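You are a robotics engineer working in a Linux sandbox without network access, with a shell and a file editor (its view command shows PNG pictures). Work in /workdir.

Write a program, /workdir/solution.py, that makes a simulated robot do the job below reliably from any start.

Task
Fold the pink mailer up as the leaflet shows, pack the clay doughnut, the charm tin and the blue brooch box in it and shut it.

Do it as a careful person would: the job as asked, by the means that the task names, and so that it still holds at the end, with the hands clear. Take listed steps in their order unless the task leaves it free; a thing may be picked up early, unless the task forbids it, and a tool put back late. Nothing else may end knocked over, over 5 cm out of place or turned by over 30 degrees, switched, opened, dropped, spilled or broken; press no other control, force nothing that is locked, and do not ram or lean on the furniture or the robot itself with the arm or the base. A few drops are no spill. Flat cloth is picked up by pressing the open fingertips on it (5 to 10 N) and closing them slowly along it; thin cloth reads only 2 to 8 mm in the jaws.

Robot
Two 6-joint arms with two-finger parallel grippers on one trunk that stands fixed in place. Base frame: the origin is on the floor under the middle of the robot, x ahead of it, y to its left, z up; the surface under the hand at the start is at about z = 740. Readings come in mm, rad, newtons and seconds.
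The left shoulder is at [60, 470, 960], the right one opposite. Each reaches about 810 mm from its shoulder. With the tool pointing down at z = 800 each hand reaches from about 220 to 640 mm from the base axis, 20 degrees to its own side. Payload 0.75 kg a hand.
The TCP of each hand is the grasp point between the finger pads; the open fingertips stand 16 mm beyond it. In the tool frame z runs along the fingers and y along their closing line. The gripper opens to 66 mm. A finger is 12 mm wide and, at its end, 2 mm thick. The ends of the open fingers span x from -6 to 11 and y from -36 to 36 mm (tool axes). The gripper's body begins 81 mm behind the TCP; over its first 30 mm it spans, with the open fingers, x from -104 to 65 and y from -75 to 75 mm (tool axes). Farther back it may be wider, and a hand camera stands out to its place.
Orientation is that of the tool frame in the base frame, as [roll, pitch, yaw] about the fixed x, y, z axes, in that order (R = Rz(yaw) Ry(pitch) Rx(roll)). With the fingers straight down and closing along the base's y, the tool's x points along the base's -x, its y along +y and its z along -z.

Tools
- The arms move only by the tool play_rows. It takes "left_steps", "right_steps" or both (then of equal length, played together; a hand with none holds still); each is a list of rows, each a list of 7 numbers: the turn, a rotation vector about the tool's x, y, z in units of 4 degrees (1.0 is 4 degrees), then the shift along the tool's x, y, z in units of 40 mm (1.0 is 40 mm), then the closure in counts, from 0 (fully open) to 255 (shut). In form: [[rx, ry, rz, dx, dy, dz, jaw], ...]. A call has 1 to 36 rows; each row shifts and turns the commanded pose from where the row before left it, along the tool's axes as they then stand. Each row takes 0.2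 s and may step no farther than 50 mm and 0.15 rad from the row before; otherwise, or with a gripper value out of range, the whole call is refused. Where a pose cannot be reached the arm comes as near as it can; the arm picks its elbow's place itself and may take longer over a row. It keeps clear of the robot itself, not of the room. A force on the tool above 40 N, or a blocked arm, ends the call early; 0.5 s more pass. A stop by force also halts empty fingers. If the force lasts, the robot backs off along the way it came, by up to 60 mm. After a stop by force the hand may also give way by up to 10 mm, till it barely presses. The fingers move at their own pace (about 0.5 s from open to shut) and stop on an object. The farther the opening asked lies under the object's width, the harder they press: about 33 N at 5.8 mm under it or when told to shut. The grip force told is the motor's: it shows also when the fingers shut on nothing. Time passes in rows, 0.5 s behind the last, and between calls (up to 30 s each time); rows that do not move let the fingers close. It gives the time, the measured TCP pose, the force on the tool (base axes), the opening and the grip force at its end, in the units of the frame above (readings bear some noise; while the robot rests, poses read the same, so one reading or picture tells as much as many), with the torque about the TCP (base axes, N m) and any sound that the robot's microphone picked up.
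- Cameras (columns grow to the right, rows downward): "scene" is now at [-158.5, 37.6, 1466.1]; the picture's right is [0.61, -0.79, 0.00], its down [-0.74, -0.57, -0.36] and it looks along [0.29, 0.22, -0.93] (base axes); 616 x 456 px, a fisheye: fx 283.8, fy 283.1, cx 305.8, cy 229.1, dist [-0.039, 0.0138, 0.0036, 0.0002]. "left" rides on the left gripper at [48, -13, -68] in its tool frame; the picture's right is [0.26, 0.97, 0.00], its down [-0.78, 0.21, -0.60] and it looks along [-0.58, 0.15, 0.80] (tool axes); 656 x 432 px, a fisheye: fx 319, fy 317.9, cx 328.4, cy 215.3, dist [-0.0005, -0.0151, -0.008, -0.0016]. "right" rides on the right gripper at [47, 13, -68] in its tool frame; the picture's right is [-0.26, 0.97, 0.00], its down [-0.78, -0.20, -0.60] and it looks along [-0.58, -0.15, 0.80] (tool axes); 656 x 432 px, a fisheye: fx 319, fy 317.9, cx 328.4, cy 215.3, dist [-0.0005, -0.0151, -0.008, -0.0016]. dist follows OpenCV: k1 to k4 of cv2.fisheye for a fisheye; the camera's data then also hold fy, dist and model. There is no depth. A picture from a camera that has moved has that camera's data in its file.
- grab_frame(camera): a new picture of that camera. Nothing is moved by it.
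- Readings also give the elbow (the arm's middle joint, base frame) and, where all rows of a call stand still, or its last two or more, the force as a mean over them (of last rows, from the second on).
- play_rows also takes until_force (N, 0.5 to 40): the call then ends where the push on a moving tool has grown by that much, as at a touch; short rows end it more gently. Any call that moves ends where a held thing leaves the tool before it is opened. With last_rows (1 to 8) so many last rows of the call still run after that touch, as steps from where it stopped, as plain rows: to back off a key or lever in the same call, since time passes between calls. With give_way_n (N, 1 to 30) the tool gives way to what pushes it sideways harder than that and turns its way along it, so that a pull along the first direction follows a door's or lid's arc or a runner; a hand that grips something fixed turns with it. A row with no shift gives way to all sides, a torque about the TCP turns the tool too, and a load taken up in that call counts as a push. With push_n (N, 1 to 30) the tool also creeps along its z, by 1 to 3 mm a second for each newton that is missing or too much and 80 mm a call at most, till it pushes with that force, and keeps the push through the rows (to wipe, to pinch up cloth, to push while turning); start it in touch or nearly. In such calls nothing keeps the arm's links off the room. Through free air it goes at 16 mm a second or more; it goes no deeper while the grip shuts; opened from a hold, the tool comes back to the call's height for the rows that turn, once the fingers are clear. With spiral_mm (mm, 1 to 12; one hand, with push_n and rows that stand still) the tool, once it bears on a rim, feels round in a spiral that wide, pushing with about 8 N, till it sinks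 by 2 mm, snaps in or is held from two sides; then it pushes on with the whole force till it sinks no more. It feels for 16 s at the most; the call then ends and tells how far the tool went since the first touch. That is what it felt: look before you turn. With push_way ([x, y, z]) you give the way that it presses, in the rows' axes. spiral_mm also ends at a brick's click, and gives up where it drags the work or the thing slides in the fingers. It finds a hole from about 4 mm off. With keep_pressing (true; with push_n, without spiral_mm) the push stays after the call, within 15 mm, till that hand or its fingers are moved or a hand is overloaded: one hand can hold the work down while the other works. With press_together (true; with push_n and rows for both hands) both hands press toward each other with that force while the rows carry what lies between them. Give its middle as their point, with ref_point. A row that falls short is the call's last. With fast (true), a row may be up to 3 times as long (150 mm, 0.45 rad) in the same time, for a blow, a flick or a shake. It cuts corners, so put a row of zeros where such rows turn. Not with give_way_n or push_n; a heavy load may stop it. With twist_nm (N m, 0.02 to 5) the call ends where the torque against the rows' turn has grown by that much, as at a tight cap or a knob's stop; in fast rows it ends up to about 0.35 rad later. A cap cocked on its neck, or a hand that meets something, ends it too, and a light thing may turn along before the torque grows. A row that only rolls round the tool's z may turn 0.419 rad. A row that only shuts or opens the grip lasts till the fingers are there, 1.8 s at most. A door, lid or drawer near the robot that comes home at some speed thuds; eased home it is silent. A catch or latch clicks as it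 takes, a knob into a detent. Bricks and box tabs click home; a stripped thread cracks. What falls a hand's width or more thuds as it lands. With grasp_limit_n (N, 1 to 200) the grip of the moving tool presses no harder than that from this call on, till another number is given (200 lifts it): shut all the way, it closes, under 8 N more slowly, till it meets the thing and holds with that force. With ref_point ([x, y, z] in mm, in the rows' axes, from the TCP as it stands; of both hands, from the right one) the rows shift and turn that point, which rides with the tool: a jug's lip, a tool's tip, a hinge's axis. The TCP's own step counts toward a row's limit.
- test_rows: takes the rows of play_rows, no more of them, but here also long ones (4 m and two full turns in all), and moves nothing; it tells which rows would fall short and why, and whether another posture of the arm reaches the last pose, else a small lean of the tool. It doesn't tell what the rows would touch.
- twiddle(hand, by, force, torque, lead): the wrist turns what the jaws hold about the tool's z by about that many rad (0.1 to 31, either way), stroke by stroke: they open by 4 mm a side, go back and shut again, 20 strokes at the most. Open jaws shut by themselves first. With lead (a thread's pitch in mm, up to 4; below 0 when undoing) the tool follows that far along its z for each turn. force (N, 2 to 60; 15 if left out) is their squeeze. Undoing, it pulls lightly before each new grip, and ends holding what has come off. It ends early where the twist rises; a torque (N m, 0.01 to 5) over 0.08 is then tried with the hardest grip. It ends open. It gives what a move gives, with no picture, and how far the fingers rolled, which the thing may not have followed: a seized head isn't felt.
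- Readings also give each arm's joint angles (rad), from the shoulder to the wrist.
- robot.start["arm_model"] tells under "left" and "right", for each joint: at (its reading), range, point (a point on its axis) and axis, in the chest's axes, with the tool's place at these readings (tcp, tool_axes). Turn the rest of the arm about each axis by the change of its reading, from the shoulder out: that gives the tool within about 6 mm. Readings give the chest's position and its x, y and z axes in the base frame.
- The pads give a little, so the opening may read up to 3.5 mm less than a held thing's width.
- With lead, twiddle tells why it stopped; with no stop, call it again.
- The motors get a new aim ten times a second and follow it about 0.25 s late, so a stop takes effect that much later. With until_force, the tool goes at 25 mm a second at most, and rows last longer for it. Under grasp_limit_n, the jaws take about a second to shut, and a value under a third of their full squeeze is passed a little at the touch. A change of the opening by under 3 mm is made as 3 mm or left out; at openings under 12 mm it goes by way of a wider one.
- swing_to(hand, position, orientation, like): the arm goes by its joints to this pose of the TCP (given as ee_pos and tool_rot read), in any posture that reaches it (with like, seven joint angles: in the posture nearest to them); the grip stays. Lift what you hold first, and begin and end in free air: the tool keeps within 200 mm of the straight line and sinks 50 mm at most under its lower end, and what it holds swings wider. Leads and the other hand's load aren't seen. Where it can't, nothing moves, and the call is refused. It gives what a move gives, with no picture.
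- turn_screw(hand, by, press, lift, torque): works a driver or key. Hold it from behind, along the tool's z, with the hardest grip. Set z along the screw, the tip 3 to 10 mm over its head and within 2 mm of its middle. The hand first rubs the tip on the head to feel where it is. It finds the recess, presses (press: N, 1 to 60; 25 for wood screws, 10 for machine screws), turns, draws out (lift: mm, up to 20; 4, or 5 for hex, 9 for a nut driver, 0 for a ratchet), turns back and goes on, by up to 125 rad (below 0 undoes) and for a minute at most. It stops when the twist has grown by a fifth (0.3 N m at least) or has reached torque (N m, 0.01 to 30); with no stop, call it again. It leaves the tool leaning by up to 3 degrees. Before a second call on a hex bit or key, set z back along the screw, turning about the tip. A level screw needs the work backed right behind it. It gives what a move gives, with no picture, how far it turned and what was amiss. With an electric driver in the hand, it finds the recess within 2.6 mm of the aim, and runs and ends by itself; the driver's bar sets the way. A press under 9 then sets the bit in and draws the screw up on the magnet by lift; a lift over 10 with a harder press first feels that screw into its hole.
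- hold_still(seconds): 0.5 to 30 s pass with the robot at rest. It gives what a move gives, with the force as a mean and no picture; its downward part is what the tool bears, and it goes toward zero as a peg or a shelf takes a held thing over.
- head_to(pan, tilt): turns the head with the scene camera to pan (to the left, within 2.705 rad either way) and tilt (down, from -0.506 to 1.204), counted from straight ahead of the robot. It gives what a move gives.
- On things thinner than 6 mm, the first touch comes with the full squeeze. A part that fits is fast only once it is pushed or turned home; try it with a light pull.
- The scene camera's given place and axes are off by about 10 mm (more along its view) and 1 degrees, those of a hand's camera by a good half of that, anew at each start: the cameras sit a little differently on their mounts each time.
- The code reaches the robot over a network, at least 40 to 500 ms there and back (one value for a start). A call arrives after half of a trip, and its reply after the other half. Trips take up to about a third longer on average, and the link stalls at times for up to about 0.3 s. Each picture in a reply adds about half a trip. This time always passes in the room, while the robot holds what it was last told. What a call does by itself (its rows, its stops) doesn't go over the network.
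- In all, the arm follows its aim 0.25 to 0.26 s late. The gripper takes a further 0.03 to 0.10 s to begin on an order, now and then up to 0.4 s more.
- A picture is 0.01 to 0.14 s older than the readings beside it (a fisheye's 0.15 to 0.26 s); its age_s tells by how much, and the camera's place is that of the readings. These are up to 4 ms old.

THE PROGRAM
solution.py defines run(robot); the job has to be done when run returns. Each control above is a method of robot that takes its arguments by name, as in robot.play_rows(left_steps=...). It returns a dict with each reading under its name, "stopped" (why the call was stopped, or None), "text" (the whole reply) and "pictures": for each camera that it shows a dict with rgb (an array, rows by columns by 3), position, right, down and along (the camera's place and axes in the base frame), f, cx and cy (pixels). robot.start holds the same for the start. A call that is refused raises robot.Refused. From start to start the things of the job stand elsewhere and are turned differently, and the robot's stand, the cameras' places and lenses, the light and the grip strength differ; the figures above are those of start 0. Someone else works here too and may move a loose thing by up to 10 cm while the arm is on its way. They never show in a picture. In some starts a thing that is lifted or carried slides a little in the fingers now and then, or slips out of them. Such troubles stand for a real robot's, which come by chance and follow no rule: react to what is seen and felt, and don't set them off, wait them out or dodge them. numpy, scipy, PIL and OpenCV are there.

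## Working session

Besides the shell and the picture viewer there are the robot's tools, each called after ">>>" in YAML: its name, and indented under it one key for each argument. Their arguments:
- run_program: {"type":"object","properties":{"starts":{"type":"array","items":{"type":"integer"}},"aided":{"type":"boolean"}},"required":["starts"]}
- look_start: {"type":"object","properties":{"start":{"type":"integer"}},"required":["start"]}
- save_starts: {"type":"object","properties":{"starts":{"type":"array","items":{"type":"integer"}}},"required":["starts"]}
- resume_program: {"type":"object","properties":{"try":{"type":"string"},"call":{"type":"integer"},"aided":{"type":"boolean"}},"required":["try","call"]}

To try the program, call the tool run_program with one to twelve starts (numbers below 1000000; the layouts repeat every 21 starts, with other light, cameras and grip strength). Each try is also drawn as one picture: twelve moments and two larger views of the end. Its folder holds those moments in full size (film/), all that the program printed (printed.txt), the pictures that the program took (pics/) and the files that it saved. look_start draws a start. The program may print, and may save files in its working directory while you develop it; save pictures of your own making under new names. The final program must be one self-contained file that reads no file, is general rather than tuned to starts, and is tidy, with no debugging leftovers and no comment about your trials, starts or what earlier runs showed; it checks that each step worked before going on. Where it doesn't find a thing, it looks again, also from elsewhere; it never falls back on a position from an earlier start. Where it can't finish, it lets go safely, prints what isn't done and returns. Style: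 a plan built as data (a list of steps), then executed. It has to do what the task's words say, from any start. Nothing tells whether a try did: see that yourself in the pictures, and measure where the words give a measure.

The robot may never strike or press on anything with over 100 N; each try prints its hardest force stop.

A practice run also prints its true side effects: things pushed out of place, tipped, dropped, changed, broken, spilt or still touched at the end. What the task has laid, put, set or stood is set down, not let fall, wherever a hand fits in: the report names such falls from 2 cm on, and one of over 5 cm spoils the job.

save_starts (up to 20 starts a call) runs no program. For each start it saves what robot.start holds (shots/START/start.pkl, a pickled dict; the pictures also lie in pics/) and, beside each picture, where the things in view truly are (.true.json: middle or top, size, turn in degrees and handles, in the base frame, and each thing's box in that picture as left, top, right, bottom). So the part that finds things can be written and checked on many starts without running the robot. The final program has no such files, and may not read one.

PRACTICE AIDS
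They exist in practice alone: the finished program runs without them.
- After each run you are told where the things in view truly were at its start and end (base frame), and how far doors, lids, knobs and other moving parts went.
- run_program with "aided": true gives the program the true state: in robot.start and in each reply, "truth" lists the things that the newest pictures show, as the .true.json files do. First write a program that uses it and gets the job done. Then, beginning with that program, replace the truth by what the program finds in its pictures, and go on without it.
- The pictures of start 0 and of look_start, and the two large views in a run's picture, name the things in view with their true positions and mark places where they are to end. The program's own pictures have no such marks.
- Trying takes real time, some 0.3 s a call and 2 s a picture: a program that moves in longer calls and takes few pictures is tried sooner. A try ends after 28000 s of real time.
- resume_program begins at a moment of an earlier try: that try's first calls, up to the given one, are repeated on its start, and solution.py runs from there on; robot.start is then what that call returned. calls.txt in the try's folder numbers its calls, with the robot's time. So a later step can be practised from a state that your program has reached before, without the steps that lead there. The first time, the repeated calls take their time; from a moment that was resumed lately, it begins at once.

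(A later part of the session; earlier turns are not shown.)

```bash
cd /workdir && ls -la . src dev && wc -l src/* dev/*.py
```

```text
.:
total 120
drwxr-xr-x  8 agent agent  4096 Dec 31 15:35 .
drwxr-xr-x 22 root  root   4096 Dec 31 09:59 ..
-rw-r--r--  1 agent agent   828 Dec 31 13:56 build.py
drwxr-xr-x  2 agent agent  4096 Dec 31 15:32 dev
-rw-r--r--  1 agent agent   592 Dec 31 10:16 mont.py
drwxr-xr-x  2 agent agent  4096 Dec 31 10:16 pics
-rwxr-xr-x  1 agent agent   305 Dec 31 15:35 r.sh
drwxr-xr-x 43 agent agent  4096 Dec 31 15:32 runs
drwxr-xr-x 23 agent agent  4096 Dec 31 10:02 shots
-rw-r--r--  1 agent agent 63062 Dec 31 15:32 solution.py
drwxr-xr-x  2 agent agent  4096 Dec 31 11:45 src
drwxr-xr-x  3 agent agent  4096 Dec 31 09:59 start0
-rw-r--r--  1 agent agent   300 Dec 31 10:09 tl.py

dev:
total 237268
drwxr-xr-x 2 agent agent     4096 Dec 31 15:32 .
drwxr-xr-x 8 agent agent     4096 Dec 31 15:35 ..
-rw-r--r-- 1 agent agent     9235 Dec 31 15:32 _script.py
-rw-r--r-- 1 agent agent      744 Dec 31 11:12 an1.py
-rw-r--r-- 1 agent agent      758 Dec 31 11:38 an10.py
-rw-r--r-- 1 agent agent      444 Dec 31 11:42 an11.py
-rw-r--r-- 1 agent agent     1619 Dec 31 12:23 an12.py
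-rw-r--r-- 1 agent agent      950 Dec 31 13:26 an13.py
-rw-r--r-- 1 agent agent     1509 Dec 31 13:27 an14.py
-rw-r--r-- 1 agent agent      765 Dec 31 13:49 an15.py
-rw-r--r-- 1 agent agent      950 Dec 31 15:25 an16.py
-rw-r--r-- 1 agent agent     3345 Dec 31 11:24 an2.py
-rw-r--r-- 1 agent agent     1010 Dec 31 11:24 an3.py
-rw-r--r-- 1 agent agent     3120 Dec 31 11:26 an4.py
-rw-r--r-- 1 agent agent     1585 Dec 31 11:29 an5.py
-rw-r--r-- 1 agent agent     1583 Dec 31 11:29 an6.py
-rw-r--r-- 1 agent agent      843 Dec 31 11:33 an7.py
-rw-r--r-- 1 agent agent     2812 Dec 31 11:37 an8.py
-rw-r--r-- 1 agent agent     1092 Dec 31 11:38 an9.py
-rw-r--r-- 1 agent agent   970732 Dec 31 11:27 avg.png
-rw-r--r-- 1 agent agent     2754 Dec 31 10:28 base0.py
-rw-r--r-- 1 agent agent 81325360 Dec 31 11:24 cal.pkl
-rw-r--r-- 1 agent agent 81326687 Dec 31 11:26 cal2.pkl
-rw-r--r-- 1 agent agent     1332 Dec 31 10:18 cam.py
-rw-r--r-- 1 agent agent 77468598 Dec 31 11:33 cams.pkl
-rw-r--r-- 1 agent agent     5660 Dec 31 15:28 dbg.py
-rw-r--r-- 1 agent agent     3099 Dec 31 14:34 dry.py
-rw-r--r-- 1 agent agent     1201 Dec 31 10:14 e1.py
-rw-r--r-- 1 agent agent     1169 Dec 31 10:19 e2.py
-rw-r--r-- 1 agent agent      501 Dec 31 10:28 e3.py
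-rw-r--r-- 1 agent agent     2170 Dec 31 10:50 e4.py
-rw-r--r-- 1 agent agent     1009 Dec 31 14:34 h1.py
-rw-r--r-- 1 agent agent     2620 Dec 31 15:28 h2.py
-rw-r--r-- 1 agent agent     2402 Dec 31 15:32 h3.py
-rw-r--r-- 1 agent agent     1238 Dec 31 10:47 kin0.py
-rw-r--r-- 1 agent agent     1105 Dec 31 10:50 kin1.py
-rw-r--r-- 1 agent agent    36629 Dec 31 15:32 lib.py
-rw-r--r-- 1 agent agent     3859 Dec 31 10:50 lib0.py
-rw-r--r-- 1 agent agent      803 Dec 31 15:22 pic.py
-rw-r--r-- 1 agent agent     1257 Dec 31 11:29 plot.py
-rw-r--r-- 1 agent agent      712 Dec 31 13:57 q1.py
-rw-r--r-- 1 agent agent      561 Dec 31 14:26 q2.py
-rw-r--r-- 1 agent agent      565 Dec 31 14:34 q3.py
-rw-r--r-- 1 agent agent     2514 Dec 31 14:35 s1.py
-rw-r--r-- 1 agent agent     1411 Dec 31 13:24 s10.py
-rw-r--r-- 1 agent agent     3146 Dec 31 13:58 s11.py
-rw-r--r-- 1 agent agent     3438 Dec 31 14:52 s12.py
-rw-r--r-- 1 agent agent     1121 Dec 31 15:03 s13.py
-rw-r--r-- 1 agent agent      746 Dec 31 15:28 s14.py
-rw-r--r-- 1 agent agent      798 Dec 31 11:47 s2.py
-rw-r--r-- 1 agent agent     1409 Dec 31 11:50 s3.py
-rw-r--r-- 1 agent agent     1789 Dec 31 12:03 s4.py
-rw-r--r-- 1 agent agent     1615 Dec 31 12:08 s5.py
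-rw-r--r-- 1 agent agent     3696 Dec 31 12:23 s6.py
-rw-r--r-- 1 agent agent     1426 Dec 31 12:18 s7.py
-rw-r--r-- 1 agent agent     3966 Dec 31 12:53 s8.py
-rw-r--r-- 1 agent agent     5472 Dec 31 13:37 s9.py
-rw-r--r-- 1 agent agent      671 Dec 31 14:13 sum1.py
-rw-r--r-- 1 agent agent  1587325 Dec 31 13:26 tests.pkl

src:
total 52
drwxr-xr-x 2 agent agent  4096 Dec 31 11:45 .
drwxr-xr-x 8 agent agent  4096 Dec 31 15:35 ..
-rw-r--r-- 1 agent agent  4895 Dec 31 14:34 a_geom.py
-rw-r--r-- 1 agent agent  4182 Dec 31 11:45 b_model.py
-rw-r--r-- 1 agent agent  6589 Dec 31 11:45 c_vision.py
-rw-r--r-- 1 agent agent 12742 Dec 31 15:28 d_rig.py
-rw-r--r-- 1 agent agent  2550 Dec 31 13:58 e_job.py
   147 src/a_geom.py
    86 src/b_model.py
   136 src/c_vision.py
   256 src/d_rig.py
    60 src/e_job.py
   136 dev/_script.py
    16 dev/an1.py
    14 dev/an10.py
     9 dev/an11.py
    26 dev/an12.py
    20 dev/an13.py
    25 dev/an14.py
    11 dev/an15.py
    12 dev/an16.py
    45 dev/an2.py
    14 dev/an3.py
    49 dev/an4.py
    25 dev/an5.py
    29 dev/an6.py
    14 dev/an7.py
    37 dev/an8.py
    18 dev/an9.py
    49 dev/base0.py
    23 dev/cam.py
    93 dev/dbg.py
    48 dev/dry.py
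    20 dev/e1.py
    21 dev/e2.py
    11 dev/e3.py
    33 dev/e4.py
    18 dev/h1.py
    37 dev/h2.py
    34 dev/h3.py
    24 dev/kin0.py
    16 dev/kin1.py
   779 dev/lib.py
    65 dev/lib0.py
    11 dev/pic.py
    18 dev/plot.py
    11 dev/q1.py
    11 dev/q2.py
    11 dev/q3.py
    35 dev/s1.py
    23 dev/s10.py
    42 dev/s11.py
    45 dev/s12.py
    20 dev/s13.py
    12 dev/s14.py
    13 dev/s2.py
    26 dev/s3.py
    35 dev/s4.py
    29 dev/s5.py
    64 dev/s6.py
    18 dev/s7.py
    64 dev/s8.py
    77 dev/s9.py
    12 dev/sum1.py
  3033 total
```

```bash
cd /workdir && cat src/a_geom.py src/b_model.py
```

```text
import cv2
import numpy as np
from scipy import ndimage
from scipy.optimize import least_squares
from scipy.spatial.transform import Rotation

# ---------------------------------------------------------------- geometry
# Lengths are in mm. A pose is a 4x4 matrix.

TABLE = 740.0
X, Y, Z = np.eye(3)


class Trouble(Exception):
    """A step did not have the effect that it should have."""


def unit(v):
    v = np.asarray(v, float)
    return v / (np.linalg.norm(v, axis=-1, keepdims=True) + 1e-12)


def sin(degrees):
    return np.sin(np.radians(degrees))


def cos(degrees):
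    return np.cos(np.radians(degrees))


def turn(vector):
    return cv2.Rodrigues(np.asarray(vector, float))[0]


def turn_of(matrix):
    return Rotation.from_matrix(matrix[:3, :3]).as_rotvec()


def pose(place=(0, 0, 0), axes=np.eye(3)):
    result = np.eye(4)
    result[:3, :3], result[:3, 3] = axes, place
    return result


def inverse(frame):
    return pose(-frame[:3, 3] @ frame[:3, :3], frame[:3, :3].T)


def carry(frame, points):
    return np.asarray(points, float) @ frame[:3, :3].T + frame[:3, 3]


def nudge(six):
    """A small pose change from three mm and three mrad."""
    return pose(six[:3], turn(six[3:] / 1000))


def nudge_of(frame):
    return np.r_[frame[:3, 3], 1000 * turn_of(frame)]


def on_table(x, y, degrees):
    return pose((x, y, TABLE), turn(Z * np.radians(degrees)))


def heading(frame):
    return np.degrees(np.arctan2(frame[1, 0], frame[0, 0]))


# ---------------------------------------------------------------- arm kinematics

SIDE = {"left": 1, "right": -1}
OTHER = {"left": "right", "right": "left"}
ELBOW = np.array([59.55, 0, 300.0])
FOREARM, HAND = 300.0, 199.8
TIP = np.array([2.8, 0, 15.4])
OPEN = 66.0
DECK_EDGE, DECK_TOP = 180.0, 840.0


def shoulder(hand):
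    return np.array([60, 470 * SIDE[hand], 960.0])


def chain(hand, q):
    """The pose of the TCP, and a point on and the direction of each joint's axis."""
    frames = [np.eye(3)]
    for axis, angle in zip((Z, Y, Y, Z, Y, Z), q):
        frames.append(frames[-1] @ turn(axis * angle))
    root = shoulder(hand)
    elbow = root + frames[2] @ ELBOW
    wrist = elbow + frames[3][:, 2] * FOREARM
    axes = np.array([f @ a for f, a in zip(frames, (Z, Y, Y, Z, Y, Z))])
    return pose(wrist + frames[6][:, 2] * HAND, frames[6]), np.array([root, root, elbow] + [wrist] * 3), axes


def forward(hand, q):
    return chain(hand, q)[0]


def joints(hand, tcp, bow=1):
    """The joint angles for a pose, with the wrist bent forward (bow 1) or backward (bow -1)."""
    wrist = carry(tcp, -HAND * Z) - shoulder(hand)
    upper, bend = np.linalg.norm(ELBOW), np.arctan2(ELBOW[0], ELBOW[2])
    span = min(np.linalg.norm(wrist), upper + FOREARM - 1)
    waist = np.arctan2(wrist[1], wrist[0])
    lift = np.arccos((upper ** 2 + span ** 2 - FOREARM ** 2) / (2 * upper * span))
    lean = np.arctan2(np.hypot(*wrist[:2]), wrist[2]) - lift - bend
    elbow = np.arccos((span ** 2 - upper ** 2 - FOREARM ** 2) / (2 * upper * FOREARM)) + bend
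    w = (turn(Z * waist) @ turn(Y * (lean + elbow))).T @ tcp[:3, :3]
    return np.array([waist, lean, elbow, np.arctan2(bow * w[1, 2], bow * w[0, 2]),
                     bow * np.arccos(np.clip(w[2, 2], -1, 1)), np.arctan2(bow * w[2, 1], -bow * w[2, 0])])


def hand_parts(opening):
    """The corners of the blocks that make up a hand, in the tool's frame."""
    def block(near, far):
        return np.array([(x, y, z) for xs, ys, z in (near, far) for x in xs for y in ys], float)

    parts = [block((xs, (-half, half), zs[0]), (xs, (-half, half), zs[1])) for xs, half, zs in (
        ((-25, 25), 75, (-81, -105)), ((-108, -25), 25, (-100, -145)),
        ((38, 65), 22, (-62, -95)), ((-32, 32), 32, (-105, -HAND)))]
    tip, knuckle = ((-2.2, 7.8), (0, 1.8), 15.4), ((-21, 21), (5, 26), -38)
    for finger in block(tip, knuckle), block(((-21, 30), (5, 26), -38), ((-28, 28), (5, 27), -81)):
        parts += [(finger + Y * opening / 2) * (1, s, 1) for s in (1, -1)]
    return parts


def hand_points(opening):
    """Points along the edges of those blocks."""
    edges = [(a, a | bit) for a in range(8) for bit in (1, 2, 4) if not a & bit]
    return np.concatenate([np.linspace(part[a], part[b], 6) for part in hand_parts(opening) for a, b in edges])


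OPEN_HAND = hand_points(OPEN)


def leeway(hand, tip, bow=1):
    """How far, in mm, a pose of the fingertips is from the robot's deck and from the arm's limits."""
    tcp = tip @ pose(-TIP)
    q, points = joints(hand, tcp, bow), carry(tcp, OPEN_HAND)
    return min(np.maximum(points[:, 0] - DECK_EDGE, points[:, 2] - DECK_TOP).min(),
               600 - np.linalg.norm(carry(tcp, -HAND * Z) - shoulder(hand)),
               300 * (1.2 - q[1]), 300 * (3.05 - q[2]), 80 * (3 - abs(q[3])), 80 * (3 - abs(q[5])),
               150 * (abs(q[4]) - 0.08), 150 * (2.15 - q[4]), 150 * (q[4] + 1.8))


# ---------------------------------------------------------------- the mailer's die-cut
# Mailer frame: origin under the middle of the floor, x toward the lid, y to the left.

CARD = 3.0
FRONT, SIDEWALL, HEIGHT, LID, TUCK = 56.5, 88.3, 53.0, 109.7, 219.1
EAR_CREASE, WING_CREASE = 85.0, 77.0


def mirrored(half):
    return half + [(x, -y) for x, y in reversed(half)]


def die_cut():
    """Each panel's parent, a point on and the axis of its crease, and its flat outline."""
    panels = {
        "floor": (None, None, None, mirrored([(-FRONT, SIDEWALL), (FRONT, SIDEWALL)])),
        "front": ("floor", (-FRONT, 0), Y,
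                  mirrored([(-99.5, 5), (-109.5, 12.2), (-109.5, EAR_CREASE), (-FRONT, EAR_CREASE)])),
        "back": ("floor", (FRONT, 0), -Y, mirrored([(FRONT, EAR_CREASE), (LID, EAR_CREASE)])),
        "lid": ("back", (LID, 0), -Y, mirrored([(LID, WING_CREASE), (TUCK, WING_CREASE)])),
        "tuck": ("lid", (TUCK, 0), -Y,
                 mirrored([(TUCK, 72.7), (247, 72.5), (254.2, 70.2), (260.1, 65.6), (264, 60), (266.6, 52.9)])),
    }
    ear = [(60.5, EAR_CREASE), (60.5, 134), (64, 137.7), (92.2, 137.7), (106.2, 112.2), (107.8, EAR_CREASE)]
    wing = [(113, WING_CREASE), (114.9, 87.3), (123.2, 98.3), (137.6, 109.7), (159.3, 121.2), (198.1, 121.1),
            (213.4, WING_CREASE)]
    for hand, s in SIDE.items():
        for name, parent, crease, outline in (
                ("front ear", "front", EAR_CREASE, [(-x, y) for x, y in reversed(ear)]),
                ("back ear", "back", EAR_CREASE, ear),
                ("wing", "lid", WING_CREASE, wing),
                ("outer", "floor", SIDEWALL, [(-58, SIDEWALL), (-58, 141.2), (58, 141.2), (58, SIDEWALL)]),
                ("top", hand + " outer", 141.2, [(-54.5, 141.2), (-54, 148.2), (54, 148.2), (54.5, 141.2)]),
                ("inner", hand + " top", 148.2, [(-54, 148.2), (-51, 199.9), (51, 199.9), (54, 148.2)])):
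            panels[hand + " " + name] = (parent, (0, s * crease), s * X, [(x, s * y) for x, y in outline][::s])
    return {name: (*rest, np.array(outline, float)) for name, (*rest, outline) in panels.items()}


PANELS = die_cut()
CREASES = [name for name in PANELS if name != "floor"]


def panel_frames(folds):
    """What carries each panel from the flat blank to its place, for crease angles in degrees."""
    frames = {"floor": np.eye(4)}
    for name in CREASES:
        parent, point, axis, _ = PANELS[name]
        pivot, axes = np.array([*point, CARD / 2]), turn(axis * np.radians(folds.get(name, 0.0)))
        frames[name] = frames[parent] @ pose(pivot - axes @ pivot, axes)
    return frames


def within(outline, points):
    a, b = outline, np.roll(outline, -1, 0)
    x, y = points[..., 0, None], points[..., 1, None]
    crossing = a[:, 0] + (y - a[:, 1]) * (b[:, 0] - a[:, 0]) / (b[:, 1] - a[:, 1] + 1e-9)
    return (((a[:, 1] > y) != (b[:, 1] > y)) & (x < crossing)).sum(-1) % 2 == 1


def rim_points(name, spacing=2.5):
    """Points along a panel's outline, their outward normals, and whether the card is cut there."""
    outline = PANELS[name][3]
    points, normals = [], []
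    for a, b in zip(outline, np.roll(outline, -1, 0)):
        along = unit(b - a)
        for t in np.arange(3, np.linalg.norm(b - a) - 2.9, spacing):
            points.append(a + t * along)
            normals.append((-along[1], along[0]))
    points, normals = np.array(points), np.array(normals)
    cut = ~np.any([within(other[3], points + normals) for other in PANELS.values()], axis=0)
    keep = ~((np.abs(points[:, 1]) > 199) & (np.abs(np.abs(points[:, 0]) - 30) < 13))
    flat = np.zeros((keep.sum(), 1))
    return np.hstack([points[keep], flat + CARD]), np.hstack([normals[keep], flat]), cut[keep]


RIMS = {name: rim_points(name) for name in PANELS}


def blank_rim():
    """The points of the flat blank's outline that have bare table beside them."""
    points, normals, _ = (np.concatenate(part) for part in zip(*RIMS.values()))
    free = ~np.any([within(panel[3], (points + 7 * normals)[:, :2]) for panel in PANELS.values()], axis=0)
    free &= (points[:, 0] > -90) | (np.abs(points[:, 1]) > 14)
    return points[free], normals[free]
```

```bash
cd /workdir && cat src/d_rig.py src/e_job.py
```

```text
# ---------------------------------------------------------------- moving the soft arms

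STIFFNESS = np.array([48.0, 265, 227, 78, 37, 10.4])            # N m per rad
SAG = np.array([0, 3.6, 1.5, 5, 6, 0]) / 1000                   # rad that a joint sinks per N m of weight
FRICTION = np.array([2.8, 5, 5, 3, 4, 3]) / 1000                # rad by which an unloaded joint trails
FRICTION_GROWTH = np.array([0, 0.28, 0.15, 0, 0, 0])            # per N m of weight
CALIBRATION_SPREAD = np.array([10, 10, 10, 40, 40, 50, 5, 5, 2, 9, 8, 11, 10, 10, 10.0])


class Aim:
    """Where the fingertips are to be: their pose, the opening, and the force that they exert."""

    def __init__(self, tip, opening=None, force=(0, 0, 0)):
        self.tip, self.opening, self.force = tip, opening, np.asarray(force, float)


class Arm:
    """One arm: its calibration, and the commands that make up for its friction and softness."""

    def __init__(self, hand, start):
        self.hand, self.bow = hand, 1
        self.calibration = np.zeros(15)     # joint offsets, shift of the base, nudge of the camera
        self.trail = np.zeros(6)            # the way that each joint last moved, from -1 to 1
        self.habits = np.c_[np.zeros(6), FRICTION]      # each joint's offset and friction, learnt on the way
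        self.doubt = np.array([np.diag([0.008, 0.15 * f]) ** 2 for f in FRICTION])
        self.read(start)
        self.told_mount = inverse(self.reading) @ Picture(start["pictures"][hand]).told
        self.aim = Aim(self.tip, OPEN)
        self.command = self.reading

    def read(self, reply):
        axes = Rotation.from_euler("xyz", reply[self.hand + "_tool_rot"]).as_matrix()
        self.reading = pose(reply[self.hand + "_ee_pos"], axes)
        self.motors = joints(self.hand, self.reading, self.bow)
        self.opening = reply[self.hand + "_grip_width"]
        self.force = np.array(reply[self.hand + "_wrist_force"])

    def tool(self, motors, calibration):
        return pose(calibration[6:9]) @ forward(self.hand, motors + calibration[:6] / 1000)

    def mount(self, calibration):
        return pose(calibration[9:12]) @ self.told_mount @ nudge(np.r_[0, 0, 0, calibration[12:]])

    @property
    def tip(self):
        return self.tool(self.motors, self.calibration) @ pose(TIP)

    @property
    def eye(self):
        return self.tool(self.motors, self.calibration) @ self.mount(self.calibration)

    @property
    def miss(self):
        return self.tip[:3, 3] - self.aim.tip[:3, 3]

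    def motors_for(self, tip):
        tcp = pose(-self.calibration[6:9]) @ tip @ pose(-TIP)
        return joints(self.hand, tcp, self.bow) - self.calibration[:6] / 1000

    def leg(self, a, b):
        """The straight way from aim a to aim b, rolling the way that the wrist allows: its length and turn too."""
        za, zb = a.tip[:3, 2], b.tip[:3, 2]
        swing = unit(np.cross(za, zb)) * np.arccos(np.clip(za @ zb, -1, 1))
        roll = turn_of((turn(swing) @ a.tip[:3, :3]).T @ b.tip[:3, :3])[2]
        wrist = (self.motors_for(b.tip) - self.motors_for(a.tip))[5]
        roll += 2 * np.pi * np.round((wrist - roll) / (2 * np.pi))
        shift = b.tip[:3, 3] - a.tip[:3, 3]

        def part(t):
            tip = pose(a.tip[:3, 3] + t * shift, turn(t * swing) @ a.tip[:3, :3] @ turn(Z * t * roll))
            return Aim(tip, b.opening, a.force + t * (b.force - a.force))

        return part, np.linalg.norm(shift), np.hypot(np.linalg.norm(swing), roll)

    def curve(self, a, b):
        """Like leg, but with every joint turning evenly."""
        first, last = self.motors_for(a.tip), self.motors_for(b.tip)

        def part(t):
            return Aim(self.tool(first + t * (last - first), self.calibration) @ pose(TIP), b.opening)

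        tips = [part(t).tip for t in np.linspace(0, 1, 9)]
        steps = [inverse(one) @ other for one, other in zip(tips, tips[1:])]
        return (part, 8 * max(np.linalg.norm(step[:3, 3]) for step in steps),
                max(8 * max(np.linalg.norm(turn_of(step)) for step in steps), np.abs(last - first).max() / 2))

    def row(self, aim, motors_before):
        """The row that takes the fingertips to the aim, and the motors' angles there."""
        motors = self.motors_for(aim.tip)
        self.trail = np.clip(self.trail + (motors - motors_before) / 0.0015, -1, 1)
        tcp, points, axes = chain(self.hand, motors)
        torque = np.cross(axes, carry(tcp, TIP) - points) @ aim.force / 1000
        load, terms = self.lag_terms(motors)
        wanted = forward(self.hand, motors - SAG * load + (terms * self.habits).sum(1) + torque / STIFFNESS)
        step = inverse(self.command) @ wanted
        rotation, shift = turn_of(step), step[:3, 3]
        rotation = rotation * min(1, 0.148 / (np.linalg.norm(rotation) + 1e-9))
        shift = shift * min(1, 49 / (np.linalg.norm(shift) + 1e-9))
        self.command, self.aim = self.command @ pose(shift, turn(rotation)), aim
        jaw = int(round(255 * np.clip(1 - aim.opening / OPEN, 0, 1)))
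        return [*map(float, np.degrees(rotation) / 4), *map(float, shift / 40), jaw], motors

    def lag_terms(self, motors):
        """The arm's weight on each joint, and the factors of its offset and its friction."""
        tcp, points, axes = chain(self.hand, motors)
        links = ((7.8, points[1:3].mean(0), 2), (7.4, points[2:4].mean(0), 3), (7.4, points[3] + 85 * tcp[:3, 2], 6))
        load = -sum(weight * np.cross(axes, middle - points)[:, 2] * (np.arange(6) < borne_by)
                    for weight, middle, borne_by in links) / 1000
        return load, np.c_[np.ones(6), self.trail * (1 + FRICTION_GROWTH * np.abs(load))]

    def learn(self):
        """One step of a Kalman filter for each joint, after a move that ended in free air."""
        motors = self.motors_for(self.aim.tip)
        _, terms = self.lag_terms(motors)
        self.doubt[:, 0, 0] += 0.0009 ** 2
        spread = np.einsum("jab,jb->ja", self.doubt, terms)
        noise = np.where(np.abs(self.trail) > 0.99, 0.0028, 0.02)
        gain = spread / ((spread * terms).sum(1) + noise ** 2)[:, None]
        self.habits += gain * np.clip(motors - self.motors, -0.02, 0.02)[:, None]
        self.doubt -= gain[:, :, None] * spread[:, None]


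class Rig:
    """Both arms and the cameras."""

    def __init__(self, robot):
        self.robot = robot
        self.arms = {hand: Arm(hand, robot.start) for hand in SIDE}
        self.heard = ""

    def take(self, reply):
        for arm in self.arms.values():
            arm.read(reply)
        if reply["stopped"]:
            for arm in self.arms.values():
                arm.command, arm.aim = arm.reading, Aim(arm.tip, arm.aim.opening)
            raise Trouble("a move was stopped: " + reply["stopped"])
        return reply

    def swing(self, hand, tip, bow=None):
        """Go by the joints to a pose, which also makes the commanded pose known."""
        arm = self.arms[hand]
        arm.bow = bow or arm.bow
        motors = arm.motors_for(tip)
        tcp = forward(hand, motors)
        like = np.insert(motors * np.where([1, 0, 0, 1, 0, 1], -SIDE[hand], 1), 2, 0)
        self.take(self.robot.swing_to(hand=hand, position=tcp[:3, 3].tolist(), like=like.tolist(),
                                      orientation=Rotation.from_matrix(tcp[:3, :3]).as_euler("xyz").tolist()))
        arm.command, arm.aim, arm.trail = tcp, Aim(arm.tip, arm.aim.opening), np.zeros(6)

    def move(self, ways, speed=150.0, free=True, curved=False, **options):
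        """Take each hand through its aims, in step with the other, at speed mm per second."""
        ways = {hand: [self.arms[hand].aim] + (way if isinstance(way, list) else [way]) for hand, way in ways.items()}
        aims = {hand: [] for hand in ways}
        last = max(map(len, ways.values())) - 1
        for index in range(1, last + 1):
            legs = {}
            for hand, way in ways.items():
                a, b = way[min(index, len(way)) - 1], way[min(index, len(way) - 1)]
                b.opening = a.opening if b.opening is None else b.opening
                legs[hand] = (Arm.curve if curved else Arm.leg)(self.arms[hand], a, b)
            count = max(int(np.ceil(max(1, length / (0.2 * speed), angle / 0.125))) for _, length, angle in legs.values())
            stages = list(np.arange(1, count + 1) / count)
            if index == last and max(length for _, length, _ in legs.values()) > 5 * count:
                stages.insert(-1, 1 - 0.25 / count)
            for hand, (part, _, _) in legs.items():
                aims[hand] += [part(t) for t in stages]
        total = len(next(iter(aims.values())))
        for batch in np.array_split(np.arange(total), -(-total // 36)):
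            steps = {}
            for hand in aims:
                arm, rows = self.arms[hand], []
                motors = arm.motors if total == 1 else arm.motors_for(arm.aim.tip)
                for n in batch:
                    row, motors = arm.row(aims[hand][n], motors)
                    rows.append(row)
                steps[hand + "_steps"] = rows
            reply = self.take(self.robot.play_rows(**steps, **options))
            if "out of reach" in reply["text"]:
                for hand in aims:
                    self.swing(hand, pose(5 * Z) @ self.arms[hand].tip)
                raise Trouble("a pose was out of reach")
        if free:
            for hand in aims:
                self.arms[hand].learn()

    def settle(self, *hands, tolerance=1.2, tries=4):
        """Correct hands in free air until they are where they were sent."""
        for _ in range(tries):
            off = [hand for hand in hands if np.linalg.norm(self.arms[hand].miss) > tolerance]
            if not off:
                return
            self.move({hand: self.arms[hand].aim for hand in off})

    def picture(self, camera):
        return Picture(self.robot.grab_frame(camera=camera)["pictures"][camera])

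    def rest(self, seconds=0.5):
        self.take(self.robot.hold_still(seconds=seconds))


# ---------------------------------------------------------------- calibration on the flat blank

class Survey:
    """Finds the arms' joint offsets and the cameras' mounts from sightings of the flat blank."""

    def __init__(self, arms, place):
        self.arms = arms
        self.places = [place]
        self.sightings, self.finger_pictures, self.fingers = [], {}, {}

    def add(self, hand, picture):
        arm = self.arms[hand]
        sighting = sight_blank(picture, inverse(self.places[-1]) @ arm.eye, (50, 35, 22, 14, 8, 5, 3))
        if sighting is None:
            return False
        eye, covariance = sighting
        weight = np.linalg.cholesky(np.linalg.inv(covariance + np.diag([0.09] * 3 + [2.5] * 3))).T
        self.sightings.append((hand, arm.motors, len(self.places) - 1, inverse(eye), weight))
        if arm.opening > OPEN - 3:
            self.finger_pictures[hand] = picture, arm.opening
        return True

    def add_fingers(self):
        for reach in (12, 4):
            for hand, (picture, opening) in self.finger_pictures.items():
                arm = self.arms[hand]
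                self.fingers[hand] = picture, *find_finger_edges(picture, arm.mount(arm.calibration), opening, reach)
            self.solve()

    def solve(self):
        def unpack(v):
            return dict(zip(SIDE, v[:30].reshape(2, 15))), [on_table(*place) for place in v[30:].reshape(-1, 3)]

        def misses(v):
            calibrations, places = unpack(v)
            parts = [c / CALIBRATION_SPREAD for c in calibrations.values()] + [(v - guess)[30:] / 100]
            for hand, motors, index, seen, weight in self.sightings:
                arm, c = self.arms[hand], calibrations[hand]
                parts.append(weight @ nudge_of(seen @ inverse(places[index]) @ arm.tool(motors, c) @ arm.mount(c)))
            for hand, (picture, points, pixels, across) in self.fingers.items():
                mount = self.arms[hand].mount(calibrations[hand])
                parts.append(((picture.project(mount, points) - pixels) * across).sum(1) / 2)
            return np.concatenate(parts)

        guess = np.concatenate([arm.calibration for arm in self.arms.values()]
                               + [[*place[:2, 3], heading(place)] for place in self.places])
        fit = least_squares(misses, guess, loss="soft_l1", f_scale=3, x_scale="jac", max_nfev=15)
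        calibrations, self.places = unpack(fit.x)
        for hand, arm in self.arms.items():
            motors = arm.motors_for(arm.aim.tip)
            arm.calibration = calibrations[hand]
            arm.aim.tip = arm.tool(motors, arm.calibration) @ pose(TIP)
        return np.sqrt(np.mean(fit.fun ** 2))


# ---------------------------------------------------------------- the job

WORKPLACE = on_table(320, 0, 0)


def attitude(hand, lean=0.0, toward=0.0, roll=0.0, pitch=0.0):
    """Tool axes, given for the left hand and mirrored for the right one.

    With no lean and roll the fingers point down and close along y, the camera on the robot's side.
    They are rolled about the vertical, leant so that they point toward that bearing, then pitched about y.
    """
    s = SIDE[hand]
    tilt = turn(np.radians(lean) * np.array([sin(s * toward), -cos(s * toward), 0]))
    return turn(Y * np.radians(pitch)) @ tilt @ turn(Z * np.radians(s * roll)) @ np.diag([-1.0, 1, -1])


def easiest(hand, points, rolls=range(-210, 91, 15), wanted=25.0):
    """The most upright attitude in which a hand has leeway at all these points of the base frame."""
    def rating(axes):
        room = min(leeway(hand, pose(point, attitude(hand, *axes))) for point in points)
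        return min(room, wanted) - 0.3 * axes[0] - 0.01 * abs(axes[2] + 60)

    leans = [(0, 0)] + [(lean, toward) for lean in (8, 16, 24, 32, 40) for toward in (-130, -95, -60, -25)]
    return max(((lean, toward, roll) for lean, toward in leans for roll in rolls), key=rating)


class Job:
    def __init__(self, robot):
        self.rig = Rig(robot)
        self.arms = self.rig.arms
        self.place = None
        self.survey = None

    def at(self, hand, point, axes, opening=None, force=(0, 0, 0), finger=0):
        """An aim in the mailer's frame, given for the left hand and mirrored for the right one."""
        flip = np.array([1, SIDE[hand], 1])
        offset = pose(-finger * SIDE[hand] * Y * (opening or 0) / 2)
        tip = self.place @ pose(flip * point, attitude(hand, *axes)) @ offset
        return Aim(tip, opening, self.place[:3, :3] @ (flip * force))

    def park(self):
        for hand in SIDE:
            self.rig.swing(hand, pose((260, 400 * SIDE[hand], 1000), attitude(hand, roll=-40)))

    def find_blank(self):
        self.rig.take(self.rig.robot.head_to(pan=0.0, tilt=0.85))
        picture = self.rig.picture("scene")
        self.place = search_blank(picture, picture.told)
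        if self.place is None:
            raise Trouble("the flat mailer is not in sight")
        self.survey = Survey(self.arms, self.place)

    def sight(self, *hands):
        self.rig.rest()
        seen = [self.survey.add(hand, self.rig.picture(hand)) for hand in hands]
        self.survey.solve()
        self.place = self.survey.places[-1]
        return all(seen)
```

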